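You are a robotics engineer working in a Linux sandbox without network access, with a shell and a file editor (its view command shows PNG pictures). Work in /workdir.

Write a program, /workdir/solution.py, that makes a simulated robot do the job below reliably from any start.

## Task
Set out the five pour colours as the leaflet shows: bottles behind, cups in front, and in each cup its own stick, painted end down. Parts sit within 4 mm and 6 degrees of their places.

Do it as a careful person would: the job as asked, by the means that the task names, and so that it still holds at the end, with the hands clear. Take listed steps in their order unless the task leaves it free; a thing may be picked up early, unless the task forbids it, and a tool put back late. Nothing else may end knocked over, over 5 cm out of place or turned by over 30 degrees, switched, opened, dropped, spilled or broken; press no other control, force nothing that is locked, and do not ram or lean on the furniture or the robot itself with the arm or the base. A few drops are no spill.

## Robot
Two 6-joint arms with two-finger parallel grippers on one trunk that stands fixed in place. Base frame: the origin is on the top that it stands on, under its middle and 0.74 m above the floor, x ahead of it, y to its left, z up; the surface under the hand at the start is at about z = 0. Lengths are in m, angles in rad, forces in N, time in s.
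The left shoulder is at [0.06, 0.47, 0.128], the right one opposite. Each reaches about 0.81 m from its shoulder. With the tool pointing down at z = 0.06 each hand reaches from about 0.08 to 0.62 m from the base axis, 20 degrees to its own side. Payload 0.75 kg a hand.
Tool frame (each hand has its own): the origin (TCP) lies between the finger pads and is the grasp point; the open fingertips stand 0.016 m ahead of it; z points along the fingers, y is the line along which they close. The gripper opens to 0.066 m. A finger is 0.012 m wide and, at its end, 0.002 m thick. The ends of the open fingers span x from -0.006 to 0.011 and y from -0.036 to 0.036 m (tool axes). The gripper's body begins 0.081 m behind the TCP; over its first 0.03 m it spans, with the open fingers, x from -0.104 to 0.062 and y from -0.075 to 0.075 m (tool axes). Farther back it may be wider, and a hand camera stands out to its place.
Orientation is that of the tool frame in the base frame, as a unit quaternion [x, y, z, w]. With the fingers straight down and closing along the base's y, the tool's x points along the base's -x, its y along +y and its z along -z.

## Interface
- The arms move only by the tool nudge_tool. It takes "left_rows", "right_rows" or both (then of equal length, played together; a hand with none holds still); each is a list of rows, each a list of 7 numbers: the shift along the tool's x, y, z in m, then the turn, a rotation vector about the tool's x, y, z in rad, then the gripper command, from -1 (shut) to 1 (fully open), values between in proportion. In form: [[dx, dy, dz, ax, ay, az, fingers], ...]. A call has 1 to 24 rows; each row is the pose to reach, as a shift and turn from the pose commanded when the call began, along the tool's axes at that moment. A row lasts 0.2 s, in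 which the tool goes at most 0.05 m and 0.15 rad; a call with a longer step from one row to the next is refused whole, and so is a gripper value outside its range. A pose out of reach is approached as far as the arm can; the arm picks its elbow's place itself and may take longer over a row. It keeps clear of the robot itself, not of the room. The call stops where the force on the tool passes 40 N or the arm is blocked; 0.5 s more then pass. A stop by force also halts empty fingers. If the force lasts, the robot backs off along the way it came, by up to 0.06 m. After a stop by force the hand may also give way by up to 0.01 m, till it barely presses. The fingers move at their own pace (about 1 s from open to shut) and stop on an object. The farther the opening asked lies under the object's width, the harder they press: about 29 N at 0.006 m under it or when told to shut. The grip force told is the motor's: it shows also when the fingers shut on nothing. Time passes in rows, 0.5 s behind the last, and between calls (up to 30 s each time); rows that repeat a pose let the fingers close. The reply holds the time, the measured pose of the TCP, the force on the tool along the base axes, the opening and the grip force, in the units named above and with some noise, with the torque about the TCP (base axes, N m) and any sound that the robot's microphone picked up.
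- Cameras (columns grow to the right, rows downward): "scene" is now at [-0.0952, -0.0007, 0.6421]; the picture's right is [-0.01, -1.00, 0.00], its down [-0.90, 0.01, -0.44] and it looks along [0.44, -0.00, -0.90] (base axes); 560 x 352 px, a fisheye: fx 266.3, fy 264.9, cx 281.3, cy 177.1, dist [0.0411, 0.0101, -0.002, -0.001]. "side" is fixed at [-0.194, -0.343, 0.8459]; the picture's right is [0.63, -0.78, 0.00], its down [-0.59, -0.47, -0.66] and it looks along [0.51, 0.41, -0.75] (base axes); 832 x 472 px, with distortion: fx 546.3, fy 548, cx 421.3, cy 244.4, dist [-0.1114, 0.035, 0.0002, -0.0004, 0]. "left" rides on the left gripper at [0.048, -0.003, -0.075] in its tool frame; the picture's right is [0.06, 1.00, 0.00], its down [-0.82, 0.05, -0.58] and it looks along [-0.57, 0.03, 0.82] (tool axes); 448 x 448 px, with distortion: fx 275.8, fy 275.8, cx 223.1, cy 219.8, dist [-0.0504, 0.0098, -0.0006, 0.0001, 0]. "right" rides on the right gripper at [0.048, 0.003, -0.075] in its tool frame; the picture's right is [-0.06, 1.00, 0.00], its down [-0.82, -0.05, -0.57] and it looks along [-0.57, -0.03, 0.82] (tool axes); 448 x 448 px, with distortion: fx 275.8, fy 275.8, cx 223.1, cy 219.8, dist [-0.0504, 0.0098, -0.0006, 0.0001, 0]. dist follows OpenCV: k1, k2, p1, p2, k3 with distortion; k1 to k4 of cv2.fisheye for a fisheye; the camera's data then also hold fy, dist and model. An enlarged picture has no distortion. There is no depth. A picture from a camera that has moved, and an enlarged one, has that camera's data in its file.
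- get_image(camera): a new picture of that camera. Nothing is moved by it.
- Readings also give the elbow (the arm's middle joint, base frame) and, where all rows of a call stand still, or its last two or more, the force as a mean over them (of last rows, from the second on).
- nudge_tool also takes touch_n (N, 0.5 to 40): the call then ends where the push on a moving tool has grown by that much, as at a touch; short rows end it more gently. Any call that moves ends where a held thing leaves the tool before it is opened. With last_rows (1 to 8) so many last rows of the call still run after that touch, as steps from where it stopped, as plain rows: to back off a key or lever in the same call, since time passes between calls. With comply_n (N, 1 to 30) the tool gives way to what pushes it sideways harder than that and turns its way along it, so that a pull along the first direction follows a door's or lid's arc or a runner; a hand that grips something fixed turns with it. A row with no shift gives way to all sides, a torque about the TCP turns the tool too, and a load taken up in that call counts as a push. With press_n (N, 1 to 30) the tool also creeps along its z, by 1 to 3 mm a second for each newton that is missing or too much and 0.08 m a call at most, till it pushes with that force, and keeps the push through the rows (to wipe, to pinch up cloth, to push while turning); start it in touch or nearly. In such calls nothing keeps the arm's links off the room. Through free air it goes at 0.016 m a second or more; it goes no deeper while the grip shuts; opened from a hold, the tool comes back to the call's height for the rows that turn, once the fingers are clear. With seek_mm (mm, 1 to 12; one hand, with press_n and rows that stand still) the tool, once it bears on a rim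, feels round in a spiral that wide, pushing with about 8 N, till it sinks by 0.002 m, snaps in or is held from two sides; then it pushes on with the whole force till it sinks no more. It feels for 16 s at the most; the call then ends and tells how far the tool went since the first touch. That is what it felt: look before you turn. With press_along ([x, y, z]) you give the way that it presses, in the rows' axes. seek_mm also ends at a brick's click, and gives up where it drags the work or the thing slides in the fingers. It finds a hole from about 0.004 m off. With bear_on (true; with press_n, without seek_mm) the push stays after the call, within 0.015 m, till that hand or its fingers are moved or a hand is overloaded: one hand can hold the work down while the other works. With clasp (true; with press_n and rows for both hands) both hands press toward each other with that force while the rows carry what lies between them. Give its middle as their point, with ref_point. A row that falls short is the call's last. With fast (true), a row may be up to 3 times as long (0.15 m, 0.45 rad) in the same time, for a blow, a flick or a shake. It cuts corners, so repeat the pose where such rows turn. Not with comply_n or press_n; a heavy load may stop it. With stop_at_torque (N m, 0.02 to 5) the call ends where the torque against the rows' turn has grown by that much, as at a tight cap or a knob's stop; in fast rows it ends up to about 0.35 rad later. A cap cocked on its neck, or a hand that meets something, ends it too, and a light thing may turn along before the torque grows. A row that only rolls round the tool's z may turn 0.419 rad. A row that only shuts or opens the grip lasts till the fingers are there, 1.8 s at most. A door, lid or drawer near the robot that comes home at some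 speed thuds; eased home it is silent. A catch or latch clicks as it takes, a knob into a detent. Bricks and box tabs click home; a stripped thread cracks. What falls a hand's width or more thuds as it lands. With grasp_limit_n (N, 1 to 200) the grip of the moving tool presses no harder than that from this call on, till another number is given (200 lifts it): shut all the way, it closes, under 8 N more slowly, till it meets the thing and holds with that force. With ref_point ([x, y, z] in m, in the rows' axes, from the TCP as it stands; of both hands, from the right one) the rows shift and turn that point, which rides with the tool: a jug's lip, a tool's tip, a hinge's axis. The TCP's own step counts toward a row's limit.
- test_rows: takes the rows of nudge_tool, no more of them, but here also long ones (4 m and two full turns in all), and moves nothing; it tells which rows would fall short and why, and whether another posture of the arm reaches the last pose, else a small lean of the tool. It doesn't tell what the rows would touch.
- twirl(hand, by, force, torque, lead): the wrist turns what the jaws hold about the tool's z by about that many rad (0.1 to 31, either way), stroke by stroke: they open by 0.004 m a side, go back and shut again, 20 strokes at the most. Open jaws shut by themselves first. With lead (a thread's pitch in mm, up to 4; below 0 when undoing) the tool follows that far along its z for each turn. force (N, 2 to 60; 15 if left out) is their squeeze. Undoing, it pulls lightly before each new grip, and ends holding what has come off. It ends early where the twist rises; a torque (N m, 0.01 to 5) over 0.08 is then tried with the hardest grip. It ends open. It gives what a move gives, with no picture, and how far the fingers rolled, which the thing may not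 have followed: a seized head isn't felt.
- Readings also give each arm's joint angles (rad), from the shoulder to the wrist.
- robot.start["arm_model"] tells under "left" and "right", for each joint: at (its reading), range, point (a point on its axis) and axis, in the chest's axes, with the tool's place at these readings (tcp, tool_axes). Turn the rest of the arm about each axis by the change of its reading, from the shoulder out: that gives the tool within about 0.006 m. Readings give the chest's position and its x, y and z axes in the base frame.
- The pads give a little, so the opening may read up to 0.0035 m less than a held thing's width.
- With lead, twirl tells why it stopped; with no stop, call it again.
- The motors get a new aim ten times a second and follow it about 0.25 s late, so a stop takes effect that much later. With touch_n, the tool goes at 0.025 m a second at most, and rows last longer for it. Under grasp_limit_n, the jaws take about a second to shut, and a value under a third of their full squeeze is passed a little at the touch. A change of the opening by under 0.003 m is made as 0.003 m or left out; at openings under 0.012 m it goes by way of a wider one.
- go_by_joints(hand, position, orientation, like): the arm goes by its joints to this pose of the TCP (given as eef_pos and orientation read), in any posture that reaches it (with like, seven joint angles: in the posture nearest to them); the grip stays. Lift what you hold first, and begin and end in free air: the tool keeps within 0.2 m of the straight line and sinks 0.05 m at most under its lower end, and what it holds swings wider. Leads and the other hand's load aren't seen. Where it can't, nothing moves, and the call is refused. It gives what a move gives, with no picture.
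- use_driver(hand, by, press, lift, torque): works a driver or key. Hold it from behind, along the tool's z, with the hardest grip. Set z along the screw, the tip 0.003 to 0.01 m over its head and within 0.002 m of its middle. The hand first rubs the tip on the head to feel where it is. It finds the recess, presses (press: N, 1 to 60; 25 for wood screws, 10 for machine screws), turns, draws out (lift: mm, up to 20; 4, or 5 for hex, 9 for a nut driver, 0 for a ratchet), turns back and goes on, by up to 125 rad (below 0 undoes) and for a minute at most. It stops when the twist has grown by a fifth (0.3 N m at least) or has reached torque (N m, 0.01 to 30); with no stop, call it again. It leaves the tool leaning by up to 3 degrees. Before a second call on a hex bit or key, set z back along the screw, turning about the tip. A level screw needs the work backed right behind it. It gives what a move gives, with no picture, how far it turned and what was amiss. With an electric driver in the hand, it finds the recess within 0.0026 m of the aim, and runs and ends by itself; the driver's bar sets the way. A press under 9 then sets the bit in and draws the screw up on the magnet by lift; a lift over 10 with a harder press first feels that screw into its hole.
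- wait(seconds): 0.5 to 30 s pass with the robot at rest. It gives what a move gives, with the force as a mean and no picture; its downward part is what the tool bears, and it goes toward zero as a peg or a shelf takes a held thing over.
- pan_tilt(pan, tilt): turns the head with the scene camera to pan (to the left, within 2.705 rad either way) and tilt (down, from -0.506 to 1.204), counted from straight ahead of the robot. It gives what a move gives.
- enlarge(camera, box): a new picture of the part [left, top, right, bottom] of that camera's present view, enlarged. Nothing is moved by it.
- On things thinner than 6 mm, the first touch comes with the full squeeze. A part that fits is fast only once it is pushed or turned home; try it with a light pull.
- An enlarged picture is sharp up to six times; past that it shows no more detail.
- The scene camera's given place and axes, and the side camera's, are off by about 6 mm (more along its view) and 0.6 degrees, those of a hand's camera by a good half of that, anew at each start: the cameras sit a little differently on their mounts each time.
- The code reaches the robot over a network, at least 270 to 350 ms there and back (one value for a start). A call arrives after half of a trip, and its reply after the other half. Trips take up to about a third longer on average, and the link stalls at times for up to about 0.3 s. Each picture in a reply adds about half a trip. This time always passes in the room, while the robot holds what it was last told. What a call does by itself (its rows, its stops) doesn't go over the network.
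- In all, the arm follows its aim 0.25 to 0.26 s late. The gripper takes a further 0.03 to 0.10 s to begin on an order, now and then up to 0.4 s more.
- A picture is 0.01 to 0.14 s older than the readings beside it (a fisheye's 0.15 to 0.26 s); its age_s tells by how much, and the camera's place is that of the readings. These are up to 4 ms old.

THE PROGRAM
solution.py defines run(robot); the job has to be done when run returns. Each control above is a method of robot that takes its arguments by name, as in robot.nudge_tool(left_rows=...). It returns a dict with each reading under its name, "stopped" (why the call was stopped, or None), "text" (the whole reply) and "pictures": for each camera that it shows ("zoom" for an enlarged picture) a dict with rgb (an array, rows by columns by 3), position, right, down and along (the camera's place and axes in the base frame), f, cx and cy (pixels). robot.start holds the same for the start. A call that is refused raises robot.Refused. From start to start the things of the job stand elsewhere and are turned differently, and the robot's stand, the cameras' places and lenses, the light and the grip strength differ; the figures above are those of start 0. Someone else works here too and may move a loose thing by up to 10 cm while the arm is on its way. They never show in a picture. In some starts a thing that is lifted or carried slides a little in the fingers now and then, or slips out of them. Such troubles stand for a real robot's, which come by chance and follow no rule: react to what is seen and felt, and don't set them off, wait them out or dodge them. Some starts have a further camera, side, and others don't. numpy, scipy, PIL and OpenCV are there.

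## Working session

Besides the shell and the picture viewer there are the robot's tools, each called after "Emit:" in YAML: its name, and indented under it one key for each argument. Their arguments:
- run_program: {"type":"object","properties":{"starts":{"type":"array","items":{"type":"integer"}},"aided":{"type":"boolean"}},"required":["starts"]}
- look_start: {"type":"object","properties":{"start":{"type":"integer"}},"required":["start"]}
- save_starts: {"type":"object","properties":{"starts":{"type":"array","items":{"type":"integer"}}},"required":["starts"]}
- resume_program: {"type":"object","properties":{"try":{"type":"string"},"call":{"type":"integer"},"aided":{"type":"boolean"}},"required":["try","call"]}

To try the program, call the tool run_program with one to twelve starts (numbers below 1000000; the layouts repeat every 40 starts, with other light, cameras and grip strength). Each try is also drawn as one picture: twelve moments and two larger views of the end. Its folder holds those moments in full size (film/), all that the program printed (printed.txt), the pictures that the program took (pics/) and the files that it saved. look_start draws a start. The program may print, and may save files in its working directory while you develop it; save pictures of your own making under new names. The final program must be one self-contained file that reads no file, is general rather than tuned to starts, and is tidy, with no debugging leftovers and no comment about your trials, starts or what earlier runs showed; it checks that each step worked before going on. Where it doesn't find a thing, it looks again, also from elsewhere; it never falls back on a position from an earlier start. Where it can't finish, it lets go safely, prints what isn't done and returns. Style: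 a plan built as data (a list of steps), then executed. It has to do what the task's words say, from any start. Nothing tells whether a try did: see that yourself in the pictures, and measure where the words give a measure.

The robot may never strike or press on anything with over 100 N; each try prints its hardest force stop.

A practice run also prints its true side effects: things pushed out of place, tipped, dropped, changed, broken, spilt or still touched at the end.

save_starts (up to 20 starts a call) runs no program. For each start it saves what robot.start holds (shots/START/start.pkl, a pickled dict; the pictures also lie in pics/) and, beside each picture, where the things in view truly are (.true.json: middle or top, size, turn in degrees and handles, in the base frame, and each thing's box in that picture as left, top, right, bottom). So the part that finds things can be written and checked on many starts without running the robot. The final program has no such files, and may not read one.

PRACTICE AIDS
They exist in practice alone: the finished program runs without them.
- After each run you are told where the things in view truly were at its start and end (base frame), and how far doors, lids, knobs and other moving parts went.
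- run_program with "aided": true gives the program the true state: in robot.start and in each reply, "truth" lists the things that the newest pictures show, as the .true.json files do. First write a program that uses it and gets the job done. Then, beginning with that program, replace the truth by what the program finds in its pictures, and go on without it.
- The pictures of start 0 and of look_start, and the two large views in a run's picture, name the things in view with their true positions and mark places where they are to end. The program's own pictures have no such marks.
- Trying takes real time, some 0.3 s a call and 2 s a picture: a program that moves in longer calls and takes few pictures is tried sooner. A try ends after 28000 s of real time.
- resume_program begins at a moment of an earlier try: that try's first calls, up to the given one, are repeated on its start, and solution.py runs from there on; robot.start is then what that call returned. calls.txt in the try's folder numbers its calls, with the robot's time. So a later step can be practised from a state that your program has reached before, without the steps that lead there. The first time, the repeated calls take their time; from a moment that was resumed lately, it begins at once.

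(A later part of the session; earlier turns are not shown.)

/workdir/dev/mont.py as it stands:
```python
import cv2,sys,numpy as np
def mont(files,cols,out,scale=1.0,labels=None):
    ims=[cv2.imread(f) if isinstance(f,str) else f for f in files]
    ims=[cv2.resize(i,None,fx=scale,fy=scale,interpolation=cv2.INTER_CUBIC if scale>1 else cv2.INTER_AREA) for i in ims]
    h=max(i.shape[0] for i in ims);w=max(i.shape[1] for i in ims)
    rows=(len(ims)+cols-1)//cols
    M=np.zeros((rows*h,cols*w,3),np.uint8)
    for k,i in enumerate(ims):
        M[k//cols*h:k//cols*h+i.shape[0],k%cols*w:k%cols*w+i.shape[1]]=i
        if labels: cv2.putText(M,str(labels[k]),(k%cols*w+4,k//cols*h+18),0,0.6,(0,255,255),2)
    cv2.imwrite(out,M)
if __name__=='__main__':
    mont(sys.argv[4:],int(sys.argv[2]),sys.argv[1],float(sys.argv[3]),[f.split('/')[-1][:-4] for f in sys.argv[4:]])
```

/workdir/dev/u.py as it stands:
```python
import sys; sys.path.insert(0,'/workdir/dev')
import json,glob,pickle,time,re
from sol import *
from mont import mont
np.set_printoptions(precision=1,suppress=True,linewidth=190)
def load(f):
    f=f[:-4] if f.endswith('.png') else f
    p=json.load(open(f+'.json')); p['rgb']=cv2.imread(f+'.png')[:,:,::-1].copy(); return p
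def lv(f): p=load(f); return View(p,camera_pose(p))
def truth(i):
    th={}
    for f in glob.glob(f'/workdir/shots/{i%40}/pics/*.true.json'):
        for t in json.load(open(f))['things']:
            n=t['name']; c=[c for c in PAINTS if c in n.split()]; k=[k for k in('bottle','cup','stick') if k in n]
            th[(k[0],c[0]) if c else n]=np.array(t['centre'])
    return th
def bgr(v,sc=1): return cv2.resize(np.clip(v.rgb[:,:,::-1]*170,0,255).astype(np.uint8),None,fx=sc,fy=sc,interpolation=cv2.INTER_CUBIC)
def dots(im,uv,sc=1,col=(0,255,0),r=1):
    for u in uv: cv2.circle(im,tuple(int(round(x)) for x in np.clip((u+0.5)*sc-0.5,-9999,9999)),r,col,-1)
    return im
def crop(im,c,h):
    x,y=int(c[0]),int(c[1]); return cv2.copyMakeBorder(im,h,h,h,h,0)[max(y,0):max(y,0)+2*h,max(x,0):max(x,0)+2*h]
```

```bash
cd /workdir/runs/010_start0; cut -c1-150 log.txt | sed -n '/STEP/,$p' | grep -v "fit tray" | head -150; ls states fits | tail -30
```

```text
59/138s STEP Step(kind='cup', colour='gold', column=4) real 81
59/138s  PICK left the gold cup tilt -0 [242.8 587.1   0. ] err [-0.1  2.9 -0. ] tilt 0.0/0
60/142s    travel left [246.3 588.  109. ] miss [-1.3  1.  -1.   3.1  5.  -4.2]
61/142s    fit cup_gold 79 0.82 moved [-1.4 -1.4  2.7 -3.5  0.1  0. ] err [-1.5 -0.4  2.7] tilt 0.2/0
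62/145s       glide l [ 0.6 -0.3  1.   5.5 -1.6  2.8] F [-1.  -1.6  1.7] w 66.0
63/147s       glide l [-0.3 -0.1 -0.2 -2.3  1.  18.3] F [ 1.  -0.3  3. ] w 66.0
64/148s       glide l [  1.6  -0.1   0.7   4.4  -0.8 -13.1] F [-0.4 -1.3  1.1] w 66.0
65/150s       glide l [-0.3  0.6  0.4 -2.5 -0.6  7.7] F [-4.9 -2.6 -1.2] w 66.0
66/152s    fingers left 50.3 4.6 [-1.1 -1.  -0.5]
67/154s       glide l [-0.8 -0.3  0.8 -1.   4.3  4.6] F [ 0.6  0.9 -4.2] w 50.3
68/154s    fit cup_gold 76 0.69 moved [ 0.5  0.5 -0.7  1.5 -1.6 -0.2] err [-0.8 -1.   1.1] tilt 0.3/0
68/154s    hold True [-0.7  0.1  0.8 -0.2 -2.2  0.2]
68/154s  PLACE left the gold cup [272.6  -0.7  12. ]
72/170s    travel left [275.4  -3.   97.5] miss [-1.4 -0.3  3.1  3.4 -0.7 -6.4]
73/170s    fit cup_gold 68 0.60 moved [  0.3  -0.8  -0.4 -16.2  -3.2   0.1] err [-1.5  1.7 -0.9] tilt 1.3/0
73/170s    hold True [ 1.5 -0.2  1.7  5.4 24.4 -0.1]
73/170s    learn left False [ 0.  0.  0. -0.  0.  0.] [14, 8, -6, 12, 0, -19, -6, -7, 7, 90, 60, -96, 1, 0, -1, 1, 2, -1]
74/172s       glide l [  1.4  -1.8  12.6 -24.3 -10.6  -6.7] F [ 1.  -4.5 -0.6] w 50.3
75/174s       glide l [  0.2   0.5   0.8 -10.3  -3.3   1.2] F [ 0.8 -1.4 -3.7] w 50.3
76/175s       glide l [-0.1  0.8 -0.6  0.2  1.6  2. ] F [  4.5 -11.7  -1.1] w 50.3
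77/176s       glide l [-0.5  0.2 -0.7  5.  -2.1  2.5] F [ 4.5 -9.6  0. ] w 50.3
78/178s       glide l [-0.5 -0.3  3.6 -4.7 -2.5 -1.8] F [-3.7  9.  -2. ] w 50.3
79/180s       glide l [-0.4  0.   0.  -1.7 -2.4 -1.4] F [ 1.5 -1.2  2.4] w 50.3
80/182s       glide l [ 0.4 -0.3 -1.5 -2.  -0.2  1. ] F [ 0.5 -1.4  2.6] w 50.3
81/183s    fingers left 66.0 0.1 [ 0.1 -0.4  1.9]
82/185s       glide l [-0.3 -0.5  3.  -4.5 -3.   4. ] F [-0.1 -1.  -3.5] w 66.0
83/185s    fit cup_gold 69 0.68 moved [ -1.6  -1.1   2.7 -10.3  14.4   0.1] err [-1.6  0.3  2.7] tilt 1.0/0
83/185s STEP Step(kind='cup', colour='berry', column=3) real 116
83/185s  PICK left the berry cup tilt -0 [168.3 324.7   0. ] err [-0.   0.9  0. ] tilt 0.0/0
85/194s    travel left [171.  322.6 112.6] miss [-0.8 -0.2 -4.6 16.1 10.5 -3.2]
86/194s    fit cup_berry 76 0.57 moved [ -1.5   0.9   2.1 -11.5   7.7   0. ] err [-0.3  0.2  2.1] tilt 0.8/0
87/196s       glide l [ 0.6 -0.5 -0.8  3.1  7.9  2.6] F [-0.2 -0.1  2.2] w 66.0
88/198s       glide l [-0.8  0.6 -0.6 -0.8  2.3  3.5] F [-0.2 -1.2  3.3] w 66.0
89/201s    fingers left 50.3 4.7 [-1.1 -2.9  3.8]
90/203s       glide l [-0.6 -0.3 -0.8  2.1  4.3 -7.3] F [ 0.  -0.4 -3.9] w 50.3
91/203s    fit cup_berry 50 0.45 moved [-6.3  5.3  3.  54.4 71.9 -3. ] err [-0.2 -0.9  0.4] tilt 2.9/0
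91/203s    hold True [ -1.8  -1.4   1.4  19.4 -31.9   0.3]
91/203s  PLACE left the berry cup [272.2  79.3  12. ]
93/210s    travel left [272.9  76.2  97.1] miss [ 1.2  0.4  3.3 -1.1  0.6  5. ]
94/210s    fit cup_berry 47 0.46 moved [ -6.9   8.9   5.2 107.3  83.8   1. ] err [-1.8 -0.1  1.3] tilt 1.4/3
94/210s    hold True [ 1.3 -1.5 -0.6 19.4 14.7  0.6]
94/210s    learn left True [ 0.1 -0.5 -0.3  0.7 -0.1  0.4] [14, 8, -6, 11, -1, -18, -5, -5, 6, 90, 60, -95, 0, 0, -1, 1, 2, -1]
95/212s       glide l [-0.7 -0.2  6.9 -3.7 -4.  -4.1] F [ 3.9 -6.5 -0.4] w 50.3
96/214s       glide l [ 0.   0.3  0.7 -6.3  0.3  4.2] F [ 0.5  0.2 -3.3] w 50.3
97/214s    fit cup_berry 52 0.46 moved [ -5.3  10.8   3.8 144.5  69.3   6.8] err [-0.9 -0.9  0.7] tilt 0.9/4
97/214s    hold True [ -0.2   1.    0.7 -11.8  -0.1  -0.1]
97/214s    learn left True [-0.5 -0.1 -0.1  0.7 -0.2  0.7] [14, 8, -6, 12, -1, -19, -5, -4, 6, 90, 60, -97, 0, 0, -1, 1, 3, -1]
98/216s       glide l [ 0.1 -0.6 -1.6 -5.7 -4.4 -4.7] F [ 3.8 -8.2  0.5] w 50.3
99/218s       glide l [-0.4  0.5 -0.8  0.6 -2.6  7.6] F [ 4.2 -7.1  0. ] w 50.3
100/219s       glide l [ 0.4 -1.   2.3  2.1 -0.8  1.5] F [ 4.2 -9.6 -0.5] w 50.3
101/221s       glide l [ 0.1  0.3  0.7  4.4  3.1 -1.5] F [-2.9  6.3 -1.2] w 50.3
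102/222s       glide l [-0.2  0.4  0.4 -1.7 -2.2 -6.7] F [-3.3  4.5 -0.5] w 50.3
103/224s       glide l [-0.8  0.4 -1.4 -2.2 -0.7  2.7] F [ 1.3 -0.8  2.4] w 50.3
104/226s       glide l [-0.1  0.9 -0.9 -0.7  3.  -0.6] F [0.7 0.8 5.4] w 50.3
105/227s    fingers left 66.0 0.1 [-0.5 -0.1  3. ]
106/230s       glide l [ 1.5 -0.6  0.6 -6.1 -2.6  0.6] F [ 0.6 -0.4 -4.1] w 66.0
107/230s    fit cup_berry 77 0.80 moved [-0.5 -0.1  1.7 -6.5  4.4  0. ] err [-0.9  0.2  1.7] tilt 0.5/0
107/230s STEP Step(kind='cup', colour='violet', column=2) real 151
107/230s  PICK left the violet cup tilt -0 [421.9 377.7   0. ] err [ 0.8  0.6 -0. ] tilt 0.0/0
109/237s    travel left [425.4 377.4 110.9] miss [-0.5 -0.2 -2.9 -0.6  8.7 -4.1]
110/237s    fit cup_violet 73 0.77 moved [-1.2 -1.3  2.8 -2.5  3.5 -0. ] err [-1.3  0.4  2.8] tilt 0.2/0
111/239s       glide l [ 0.3  0.2 -0.6  7.9  5.6  0.7] F [ 1.  -0.5  3. ] w 66.0
112/242s       glide l [-0.8 -0.7 -0.6 -4.1 -1.1  3.8] F [0.9 0.2 3.2] w 66.0
113/244s    fingers left 50.3 5.1 [-3.3  0.8  3. ]
114/246s       glide l [-0.3  0.   0.3  0.8 -1.9  1. ] F [ 0.5 -1.  -3.7] w 50.3
115/246s    fit cup_violet 73 0.65 moved [ 0.2  0.4  0.2  2.9 -1.1 -0. ] err [-0.9  0.2 -0.4] tilt 0.2/0
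115/246s    hold True [-0.1  0.4  2.8 -3.  -0.6  0. ]
115/246s  PLACE left the violet cup [271.7 159.3  12. ]
117/252s    travel left [273.1 157.  101. ] miss [-0.5  0.3  0.3 -2.5 -0.2  4.4]
118/252s    fit cup_violet 45 0.42 moved [-5.6  7.8  3.3 95.3 73.9 -1.4] err [-0.6 -1.7 -0.7] tilt 2.4/0
118/252s    hold True [ -2.9  -1.   -0.7  16.7 -40.5   0.5]
118/252s    learn left True [ 0.3  0.2  0.   1.   0.1 -1.3] [14, 8, -6, 11, -1, -19, -6, -4, 6, 90, 60, -96, 0, 0, -1, 1, 3, -1]
119/255s       glide l [ 0.3  1.7 -1.1  4.1  1.1 -2.1] F [-2.4  5.5 -0.5] w 50.3
120/256s       glide l [ 1.1  0.4  0.1  0.8 -4.2 -2. ] F [-0.3  0.1  2.5] w 50.3
121/258s       glide l [ 0.8 -0.1  0.5  0.7 -4.4 -1.9] F [ 0.  -0.7  1.8] w 50.3
122/259s       glide l [-0.4 -0.7  0.7 -4.2 -0.8 -3.8] F [-2.2  3.2 -0.4] w 50.3
123/261s       glide l [-0.  -0.6  0.2 -3.7 -3.7 -3.9] F [ 0.8 -0.5 -3.1] w 50.3
124/261s    fit cup_violet 36 0.37 moved [-5.1  7.8  4.3 94.8 64.1  1.4] err [ 0.5 -1.6 -0.4] tilt 0.5/3
124/261s    hold True [-0.5 -0.4  0.2  7.5 -5.8  0.4]
124/261s    learn left True [-0.2 -0.2 -0.1 -0.5  0.6  0.2] [14, 8, -5, 11, -1, -19, -5, -4, 6, 90, 60, -96, 0, 0, -1, 1, 3, -1]
125/263s       glide l [-1.4 -0.2 -0.1 -1.1  3.4  7.5] F [ 0.9 -0.7  3.7] w 50.3
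126/264s       glide l [ 0.4 -1.6 -0.3 -7.  -1.4 -0.1] F [ 4.3 -5.9 -0.9] w 50.3
127/266s       glide l [ 0.1  0.2 -0.1  2.5  1.8  0.5] F [-2.   3.7 -0.7] w 50.3
128/268s       glide l [ 0.4  0.1  0.  -3.5 -1.7 -1.6] F [ 0.3 -0.9  2.1] w 50.3
129/270s       glide l [ 0.5  0.4 -0.2 -2.6 -3.2 -2.4] F [0.4 0.6 5.5] w 50.3
130/271s    fingers left 66.0 0.0 [ 1.5 -0.3  2.6]
131/273s       glide l [-0.5  0.6  0.7  4.   0.6 -3.9] F [ 0.8 -0.8 -5.9] w 66.0
132/273s    fit cup_violet 72 0.76 moved [ -0.3   0.1   1.8 -10.8   9.    0. ] err [-1.5 -0.5  1.8] tilt 0.8/0
132/273s STEP Step(kind='cup', colour='teal', column=1) real 183
132/273s  PICK left the teal cup tilt -0 [442.3 557.9   0. ] err [ 0.3  1.6 -0. ] tilt 0.0/0
134/282s    travel left [443.8 559.3 107.1] miss [ 1.3 -0.4  0.9  0.6 -2.1 -0.4]
135/282s    fit cup_teal 77 0.61 moved [-0.3 -0.8  2.5 -7.3 -3.5 -0. ] err [-1.2  0.1  2.5] tilt 0.5/0
136/284s       glide l [-0.2  0.1 -0.5 -0.4  3.1  2. ] F [0.1 0.3 2.4] w 66.0
137/286s       glide l [ 0.2  0.3 -0.   1.7 -2.  -0.4] F [1.1 0.2 3.1] w 66.0
138/288s    fingers left 49.6 4.5 [-1.3 -0.7  4. ]
139/290s       glide l [-0.5  0.3  0.4  1.1 -0.1 -0.9] F [ 0.6  0.2 -4.2] w 49.6
140/290s    fit cup_teal 69 0.66 moved [ 0.2  0.4 -1.3  4.5  3.9 -0. ] err [-1.3 -0.2  0.7] tilt 0.2/0
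140/290s    hold True [-0.3  0.4  1.3 -5.6  2.1 -0. ]
140/290s  PLACE left the teal cup [271.3 239.3  12. ]
143/302s    travel left [271.2 237.4  99.2] miss [ 1.   0.3  1.1 -4.1  0.8  0.4]
144/302s    fit cup_teal 39 0.38 moved [-5.6  7.7  2.3 97.6 76.5 -2.3] err [ 0.  -0.7 -0.5] tilt 2.1/0
144/302s    hold True [ -2.8  -0.9   0.3  16.8 -37.1   0.5]
144/302s    learn left True [ 0.2 -0.1  0.1 -0.4 -0.3 -0.2] [14, 8, -6, 11, -1, -19, -5, -4, 5, 90, 61, -96, 0, 0, -1, 1, 3, -1]
145/304s       glide l [-0.6  0.6 -0.8  8.2  4.8 -4.1] F [-2.5  3.7 -1.8] w 49.6
146/305s       glide l [-0.3 -0.1  0.  -0.2 -4.3 -4.5] F [-2.5  3.1 -0.7] w 49.6
147/305s    fit cup_teal 44 0.46 moved [ -7.9  11.5   4.8 151.4 101.6   0.8] err [-1.2 -0.3  0.7] tilt 1.6/2
147/305s    hold True [ 1.8 -0.9 -0.7 10.4 22.  -0.2]
147/305s    learn left True [-0.  -0.1 -0.   1.   0.4  0. ] [14, 8, -6, 11, -1, -19, -5, -4, 5, 90, 61, -96, 0, 0, -2, 0, 3, -1]
148/308s       glide l [-0.2  1.2 -2.5  4.9  0.3  6.9] F [ 4.4 -5.6 -0.9] w 49.6
149/309s       glide l [ 0.3 -0.6  1.5 -3.6  1.5  4.9] F [0.6 0.3 1.3] w 49.6
150/310s       glide l [-0.3 -0.2 -0.6 -1.4  5.7 -4.4] F [ 1.3 -0.8 -3.3] w 49.6
151/312s       glide l [ 0.6  0.7 -0.5  0.8  1.7 -2.6] F [-2.3  1.4  0.7] w 49.6
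152/313s       glide l [ 0.2 -0.7  1.  -3.2 -9.   0.1] F [-0.1 -0.6  1. ] w 49.6
153/315s       glide l [-0.   0.5 -1.4  2.1 -3.7 10.1] F [ 1.2 -0.7  3.3] w 49.6
154/317s       glide l [ 0.   0.5 -0.9  2.1  3.5  4.5] F [ 1.8 -1.3  3.9] w 49.6
155/318s    fingers left 65.6 0.1 [-0.8  1.5  1.4]
156/320s       glide l [ 0.5 -0.4 -0.2 -7.7  1.6 -0. ] F [ 1.3  0.  -4.1] w 65.6
157/320s    fit cup_teal 70 0.71 moved [-0.9 -0.   2.1 -5.7  8.   0. ] err [-1.1  0.2  2.1] tilt 0.6/0
157/320s STEP Step(kind='cup', colour='copper', column=0) real 218
157/320s  PICK left the copper cup tilt -0 [515.2 448.8   0. ] err [ 3.5  3.1 -0. ] tilt 0.0/0
159/328s    travel left [517.2 447.4 107.8] miss [ 1.1  1.4  0.2  2.8 -2.3  5.3]
160/328s    fit cup_copper 72 0.76 moved [-0.4 -1.3  2.5 -2.5  2.   0. ] err [-1.8 -0.1  2.5] tilt 0.2/0
161/330s       glide l [ 0.3 -1.6  3.2  0.8 -6.  -1.8] F [ 8.7  0.2 -0.1] w 65.6
162/332s       glide l [-0.6  0.1  0.9  0.6 -1.6 -2.2] F [ 1.6  0.9 -4.7] w 65.6
163/334s       glide l [-0.3  0.1 -1.  -1.3 -3.9  8.8] F [-0.1  0.6  3.6] w 65.6
164/336s    fingers left 50.5 5.1 [0.9 0.2 4.7]
165/338s       glide l [-0.7  0.   1.  -2.2  0.1  3.4] F [ 1.1  1.  -4.5] w 50.3
166/338s    fit cup_copper 45 0.40 moved [-14.3   2.2   6.   27.1 176.6   2.4] err [-1.1  1.2 -0.3] tilt 1.8/0
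166/338s    hold True [  0.5   2.1   2.8 -26.6  16.7  -0.2]
166/338s  PLACE left the copper cup [270.9 319.3  12. ]
168/346s    travel left [271.  316.4 106.3] miss [ 0.8  0.4 -2.9  7.9 10.8  1.6]
169/346s    fit cup_copper 31 0.31 moved [-2.3  6.6  1.3 90.8 29.6  0.7] err [ 1.6 -1.1  1.1] tilt 4.7/2
169/346s    hold True [ -4.5   1.3  -3.2 -19.8 -66.5  -0.5]
169/346s    learn left True [-0.1  0.1 -0.1 -0.4  0.4  0.2] [14, 8, -6, 10, 0, -19, -5, -4, 6, 90, 61, -96, 0, 0, -2, 1, 3, -1]
170/348s       glide l [-0.9 -0.1 -1.1  5.2 10.6  2. ] F [-3.1  2.6 -1.3] w 49.1
171/350s       glide l [-0.4  0.8  0.   2.  -1.6  0.3] F [-3.1  3.  -0.9] w 49.1
172/350s    fit cup_copper 51 0.49 moved [ -9.3   7.    3.8  83.3 125.6  -9.9] err [-0.5 -1.6  0.2] tilt 4.1/4
172/350s    hold True [ 1.  -4.7  0.9 67.1 15.3  3. ]
172/350s    learn left True [-0.   0.1  0.1 -0.5  0.1 -0.1] [14, 8, -5, 10, 0, -19, -5, -4, 6, 90, 60, -95, 0, 0, -1, 1, 3, -1]
173/352s       glide l [-0.6  0.  -0.1  6.4 -3.4 -2. ] F [ 5.1 -3.   0.1] w 49.1
174/352s    fit cup_copper 48 0.45 moved [ -4.8   8.7   3.  105.5  56.5   2.1] err [-0.8 -1.1  0.2] tilt 0.3/2
174/352s    hold True [-0.   0.3 -0.1 -4.1 -0.4 -0.1]
174/352s    learn left True [-0.1 -0.1 -0.1  0.5  0.3  0.2] [14, 8, -5, 10, 0, -19, -5, -4, 6, 90, 61, -96, 0, 0, -1, 1, 3, -1]
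175/354s       glide l [ 0.6 -0.2  0.3 -0.3  3.9 -3.6] F [ 1.3 -0.2  3.1] w 49.1
176/356s       glide l [-0.8  1.  -0.1 -2.4 -2.4 -3.4] F [ 0.5 -0.2  3.7] w 49.1
177/358s       glide l [-1.3 -0.2 -0.7 -4.3  0.8 -3.5] F [-1.3  0.1  6.2] w 49.1
178/359s    fingers left 66.0 0.0 [ 1.6 -0.9  1.9]
179/362s       glide l [ 0.6 -0.9  0.1 -3.2 -1.  -0.9] F [ 1.8 -0.5 -4.1] w 66.0
180/362s    fit cup_copper 76 0.83 moved [-1.3  0.1  1.9 -5.3 11.6  0. ] err [-1.4  0.2  1.9] tilt 0.7/0
180/362s STEP Step(kind='stick', colour='teal', column=1) real 250
140_cup_teal.jpg
144_cup_teal.jpg
144_tray_outline.jpg
147_cup_teal.jpg
147_tray_outline.jpg
157_cup_teal.jpg
160_cup_copper.jpg
166_cup_copper.jpg
169_cup_copper.jpg
169_tray_outline.jpg
172_cup_copper.jpg
172_tray_outline.jpg
174_cup_copper.jpg
174_tray_outline.jpg
180_cup_copper.jpg
181_stick_teal.jpg
195_stick_teal.jpg
199_tray_outline.jpg
200_stick_teal.jpg
204_tray_outline.jpg
205_stick_teal.jpg

states:
059_cup_gold.pkl
083_cup_berry.pkl
107_cup_violet.pkl
132_cup_teal.pkl
157_cup_copper.pkl
180_stick_teal.pkl
212_stick_violet.pkl
```

View /workdir/runs/010_start0/film.png

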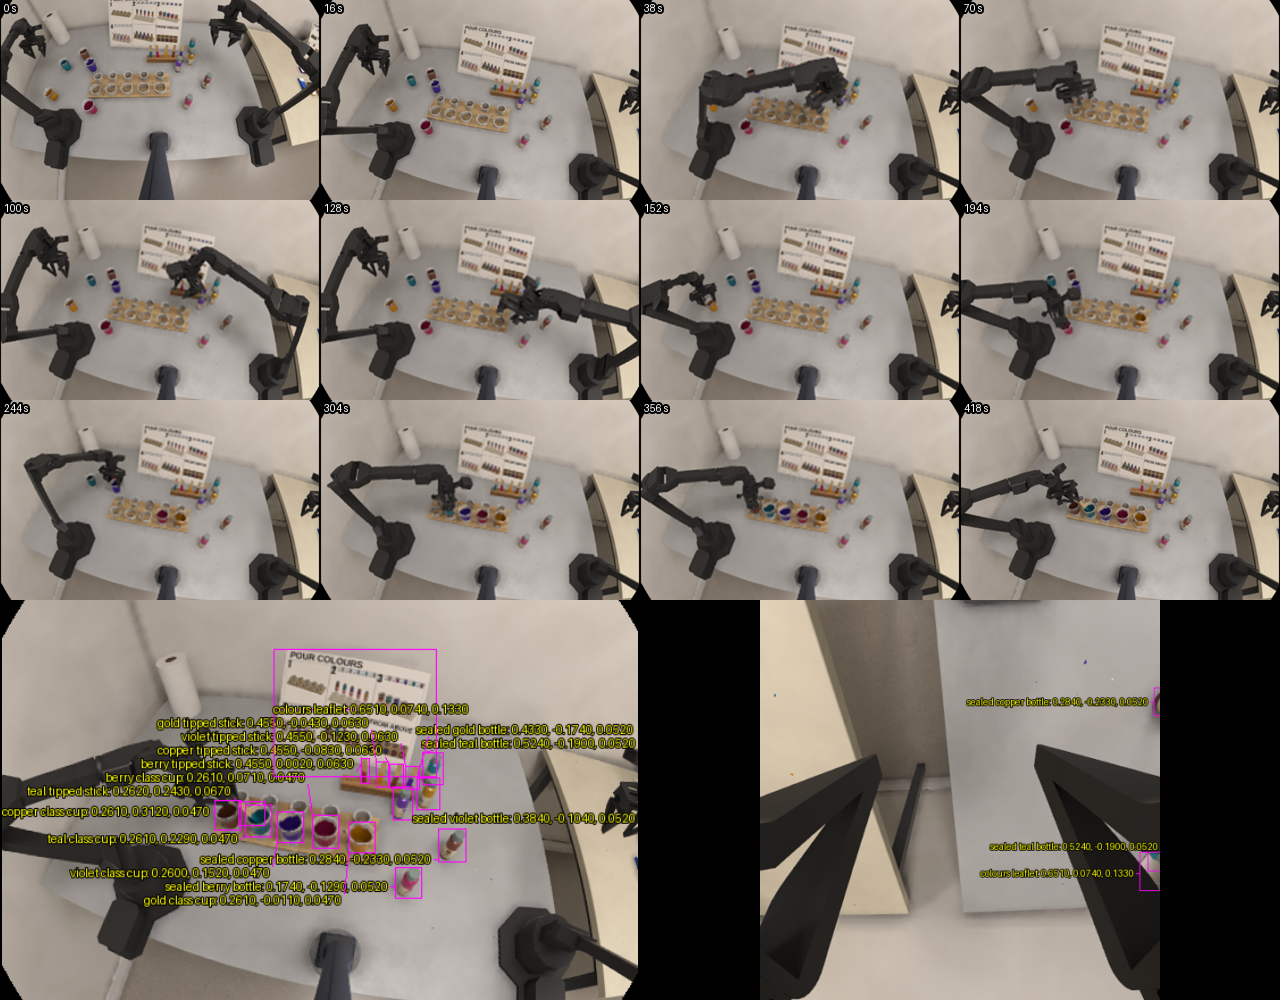

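```bash
cd /workdir/runs/010_start0; cut -c1-150 log.txt | sed -n '/STEP.*stick/,/TROUBLE/p'; cd /workdir/dev; python3 mont.py /tmp/m.png 4 0.5 /workdir/runs/010_start0/fits/{061,068,094,118,166,169,172,180}_cup*.jpg; python3 mont.py /tmp/m2.png 4 0.5 /workdir/runs/010_start0/fits/*stick*.jpg /workdir/runs/010_start0/fits/{199,204}_tray*
```

```text
180/362s STEP Step(kind='stick', colour='teal', column=1) real 250
180/362s  PICK left the teal stick tilt 15 [467.1  48.9   6. ] err [-0.8  1.5 -0. ] tilt 0.0/3
181/362s    fit stick_teal 52 0.98 moved [  2.4   3.6  -1.1  49.5 -10.4   5.6] err [ 1.1  0.4 -1.1] tilt 2.9/3
183/371s    travel left [467.4  54.2 158.2] miss [ 0.4  0.2  4.9 -9.  -6.9 -3.9]
185/373s       glide l [ 0.1 -0.   1.2 -4.8 -8.2  5.2] F [ 1.2 -1.2  0.8] w 27.4
186/375s       glide l [-0.7 -2.2  5.6 -6.1  2.1  0.8] F [ 2.  -2.   2.5] w 27.4
187/377s       glide l [ 0.8  0.8  3.3 -3.1  2.7  1.6] F [-2.7  4.  -0.7] w 27.4
188/378s       glide l [ 0.4  0.8 -5.8  2.4  5.5  2.1] F [-4.5  4.5 -2.6] w 27.4
189/380s       glide l [-0.6  0.9 -0.9  8.1  1.4 -4.3] F [ 1.4 -1.3  2.5] w 27.4
190/381s       glide l [ 0.1  0.   3.6 -2.3 -7.8 -0.7] F [-9.6  8.6 -2.8] w 27.4
191/383s       glide l [-0.6 -0.7  3.5 -6.5 -3.2 -0. ] F [10.1 -7.7  1.1] w 27.4
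192/384s    fingers left 0.9 29.3 [ 7.9 -6.9  0.7]
193/387s       glide l [-1.  -0.8  0.7 -3.3  4.6 -2.3] F [-9.2  9.2 -2.3] w 0.9
195/387s    fit stick_teal 40 1.00 moved [  4.1   0.    0.8   2.6 -19.7   0.7] err [ 2.7 -0.5  0.4] tilt 3.7/4
195/387s    hold True [ -0.1   4.1  -2.2 -19.5   2.4   3.2]
195/387s  PLACE left the teal stick [271.4 227.3  16. ]
198/398s    travel left [271.5 281.9 197.1] miss [ 0.9 -0.8 -6.6 13.4  8.6  0.4]
200/398s    fit stick_teal 43 1.00 moved [ -3.3  -3.9   1.7 -17.2 -31.  -94.2] err [-0.6  0.6  2.4] tilt 26.8/26
200/398s    hold True [ 0.2 -4.2 -0.6 42.  15.1 90.2]
200/398s    fit tray_outline 361 0.93 moved [ 0.2  0.1  0.5 -1.2 -1.1 -1.1] 
200/398s    learn left True [-0.3 -0.6 -0.1 -1.8  0.4 -1.9] [15, 8, -6, 10, -2, -20, -6, -5, 4, 89, 64, -96, 1, 0, -1, 1, 4, -1]
201/401s       glide l [-0.1 -0.1 -3.  14.5  9.2 -6.4] F [ 0.1  0.6 -0.8] w 0.9
202/403s       glide l [  0.7  -0.4   1.8 -12.   -5.7   3.2] F [-2.2  3.  -2.6] w 0.9
203/404s       glide l [-0.1  0.5  0.3 -4.2  3.4  9. ] F [ 2.5 -2.9  1.6] w 0.9
205/404s    fit stick_teal 41 0.98 moved [ -0.7  -0.6   0.2  -0.9  -6.5 -24.3] err [-1.7  0.4  5.1] tilt 24.8/24
205/404s    hold True [ 0.8 -0.6 -3.2  7.1  4.5 23.8]
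205/404s    fit tray_outline 355 0.94 moved [ 0.9 -0.6  0.  -0.7 -5.9 -1.3] 
205/404s    learn left True [-0.1  0.4  0.1  0.5  0.1 -0.7] [14, 8, -7, 10, -2, -19, -5, -5, 4, 89, 64, -95, 1, 0, -2, 1, 5, -1]
206/407s       glide l [-0.5  0.7 -2.   6.1  2.4 -3.3] F [-0.4 -0.2  2.8] w 0.9
207/408s       glide l [ 0.3  0.2 -0.1  2.7 -1.8 -4.9] F [-0.4  0.3  1.6] w 0.9
208/411s       glide l [-0.2 -0.5  0.  -2.2  0.5  9.8] F [0.  0.  4.1] w 0.9
209/414s       glide l [-2.4  0.  -5.1  7.3  9.7 -6.2] F [-2.2  6.1 13.1] w 0.9
210/416s    fingers left 29.9 0.0 [-0.4 -0.9  2.6]
211/418s       glide l [ 1.3 -0.1  0.5 -1.8  2.1 -2.8] F [ 1.2 -1.6 -5. ] w 29.9
212/418s STEP Step(kind='stick', colour='violet', column=2) real 295
212/418s TROUBLE no hand can get at the violet stick
```

View /tmp/m.png

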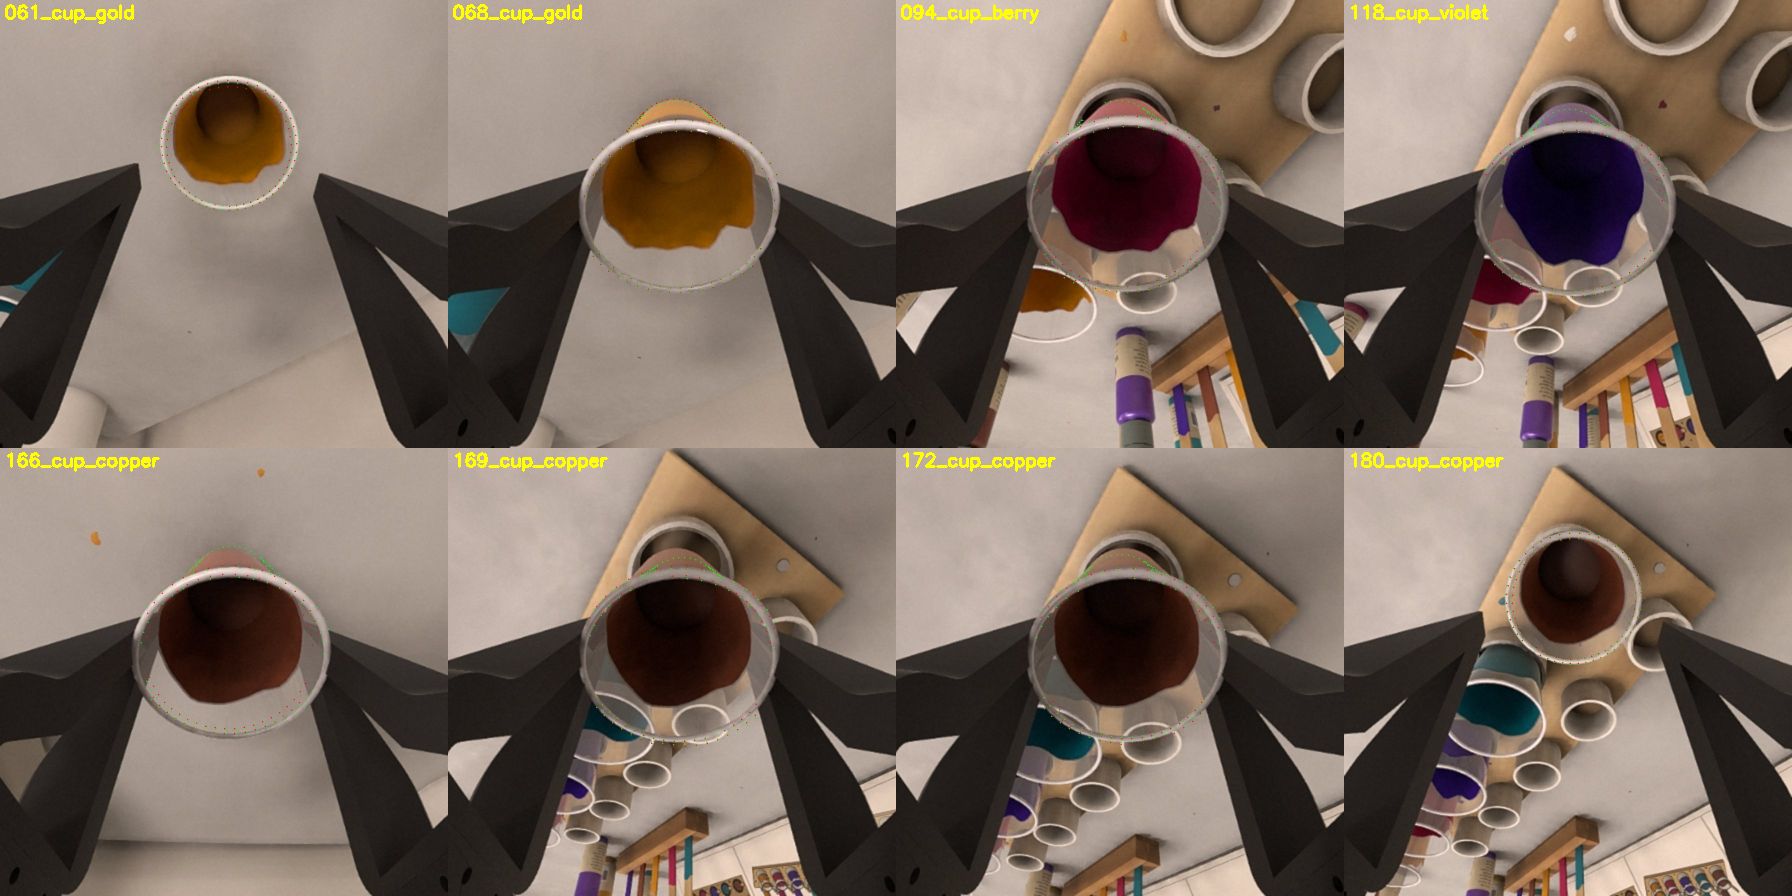

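View /tmp/m2.png

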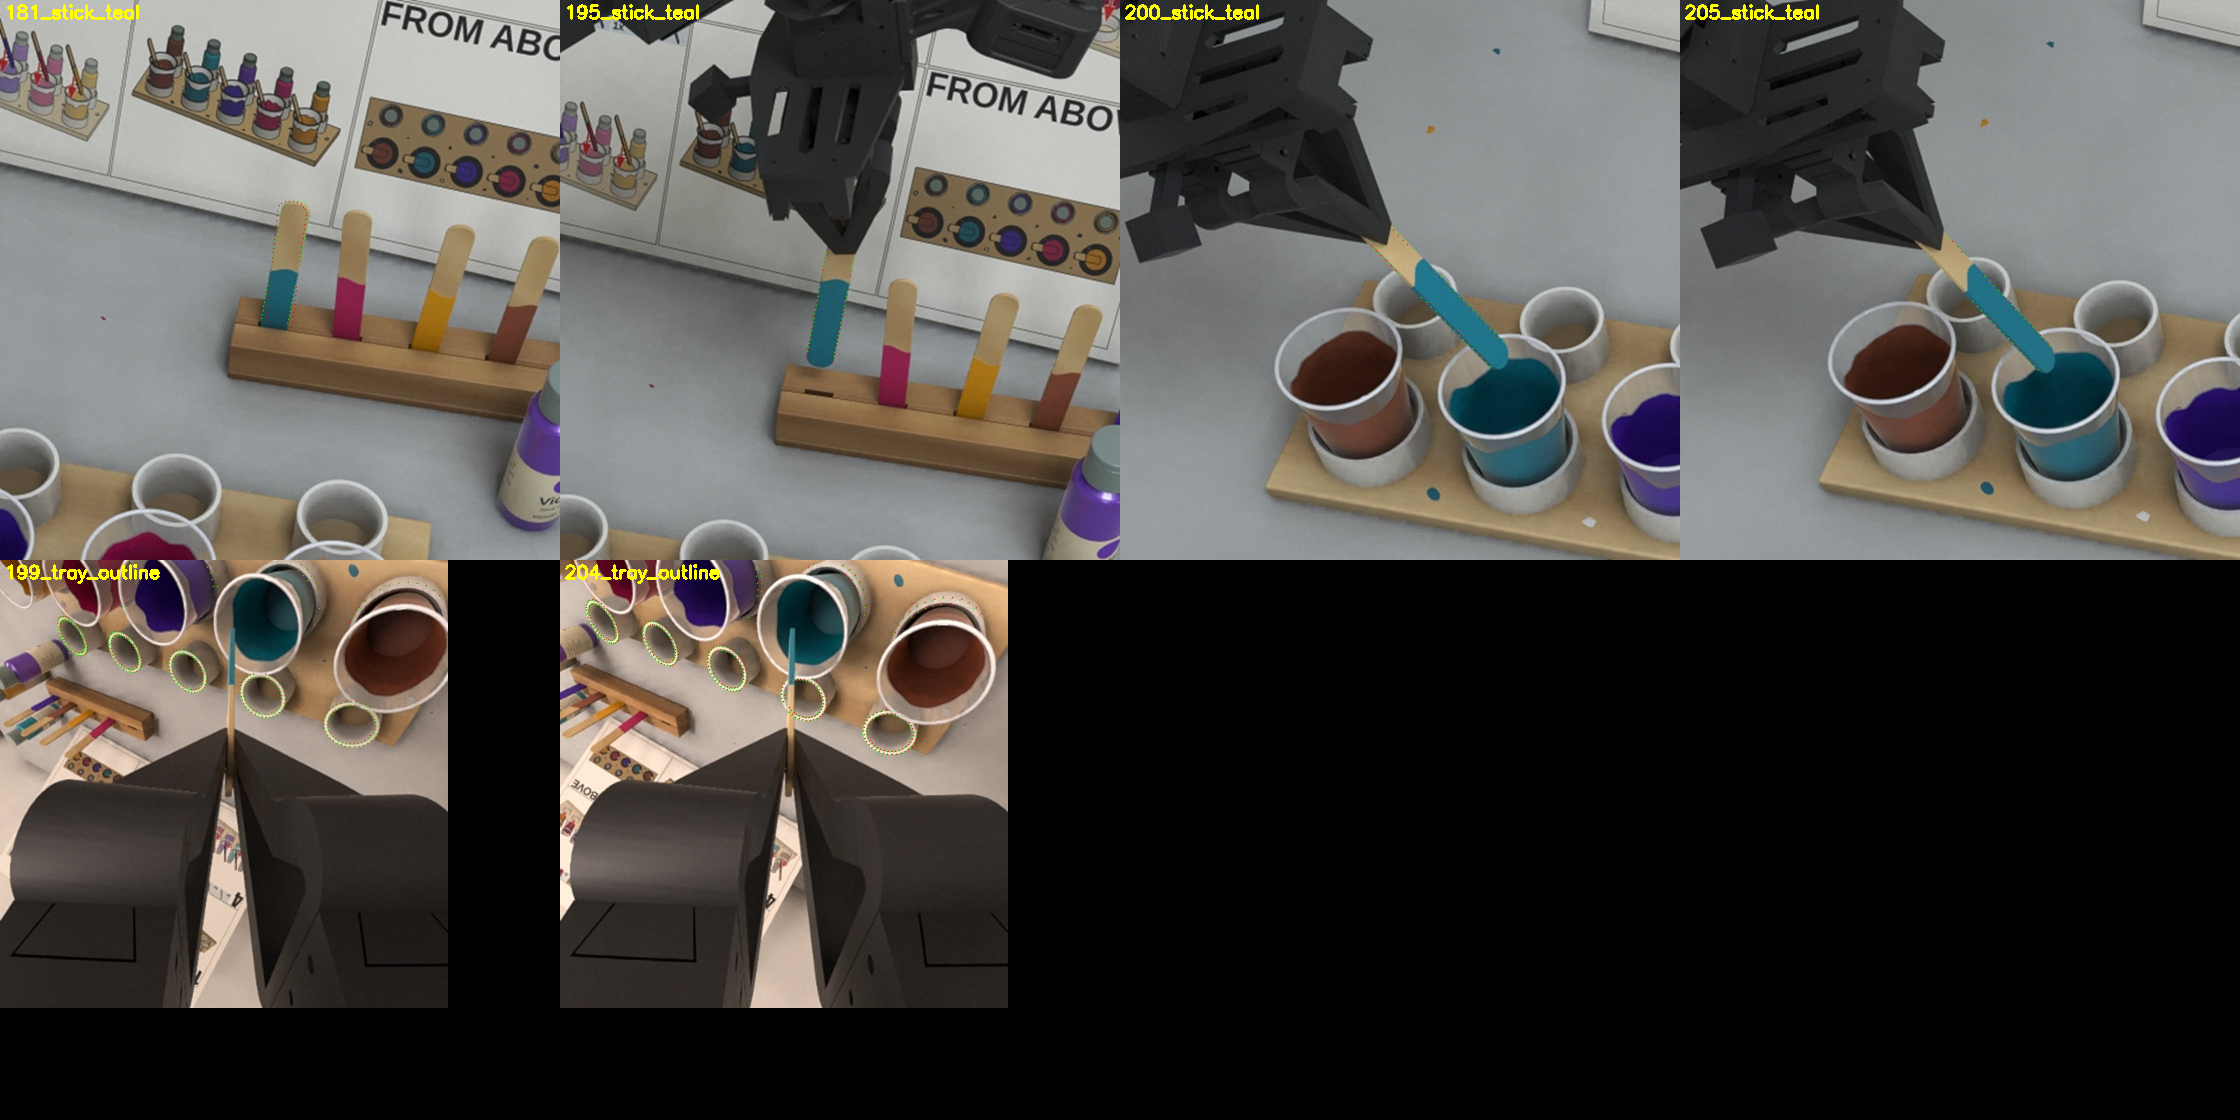

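```bash
cd /workdir/dev; python3 shape.py cup 010 | cut -c1-220; python3 - <<'E'
import cv2,glob
ims=[]
for c in (68,94,169,180):
    f=glob.glob(f'/workdir/runs/010_start0/pics/*{c:03d}*left*.png') or sorted(glob.glob('/workdir/runs/010_start0/pics/*.png'))
    print(f[:2],len(f))
E
```

```text
58
57 share [0.58, 0.81, 0.95] xy [0.6 1.4] {'CUP_FOOT_R': 20.2, 'CUP_TOP_R': 28.0, 'CUP_RIM_R': 29.3, 'CUP_LIP_R': 27.0, 'CUP_H': 69.0}
57 share [0.74, 0.84, 1.0] xy [0.6 1.4] {'CUP_FOOT_R': np.float64(19.2), 'CUP_TOP_R': np.float64(29.0), 'CUP_RIM_R': np.float64(29.45), 'CUP_LIP_R': np.float64(27.15), 'CUP_H': np.float64(69.0)}
57 share [0.71, 0.84, 0.97] xy [0.6 1.4] {'CUP_FOOT_R': np.float64(19.6), 'CUP_TOP_R': np.float64(30.0), 'CUP_RIM_R': np.float64(29.45), 'CUP_LIP_R': np.float64(27.3), 'CUP_H': np.float64(69.0)}
57 share [0.73, 0.85, 0.97] xy [0.6 1.3] {'CUP_FOOT_R': np.float64(19.2), 'CUP_TOP_R': np.float64(30.0), 'CUP_RIM_R': np.float64(29.6), 'CUP_LIP_R': np.float64(27.45), 'CUP_H': np.float64(69.0)}
['/workdir/runs/010_start0/pics/000_left.png', '/workdir/runs/010_start0/pics/000_right.png'] 59
['/workdir/runs/010_start0/pics/094_left.png'] 1
['/workdir/runs/010_start0/pics/000_left.png', '/workdir/runs/010_start0/pics/000_right.png'] 59
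['/workdir/runs/010_start0/pics/000_left.png', '/workdir/runs/010_start0/pics/000_right.png'] 59
```

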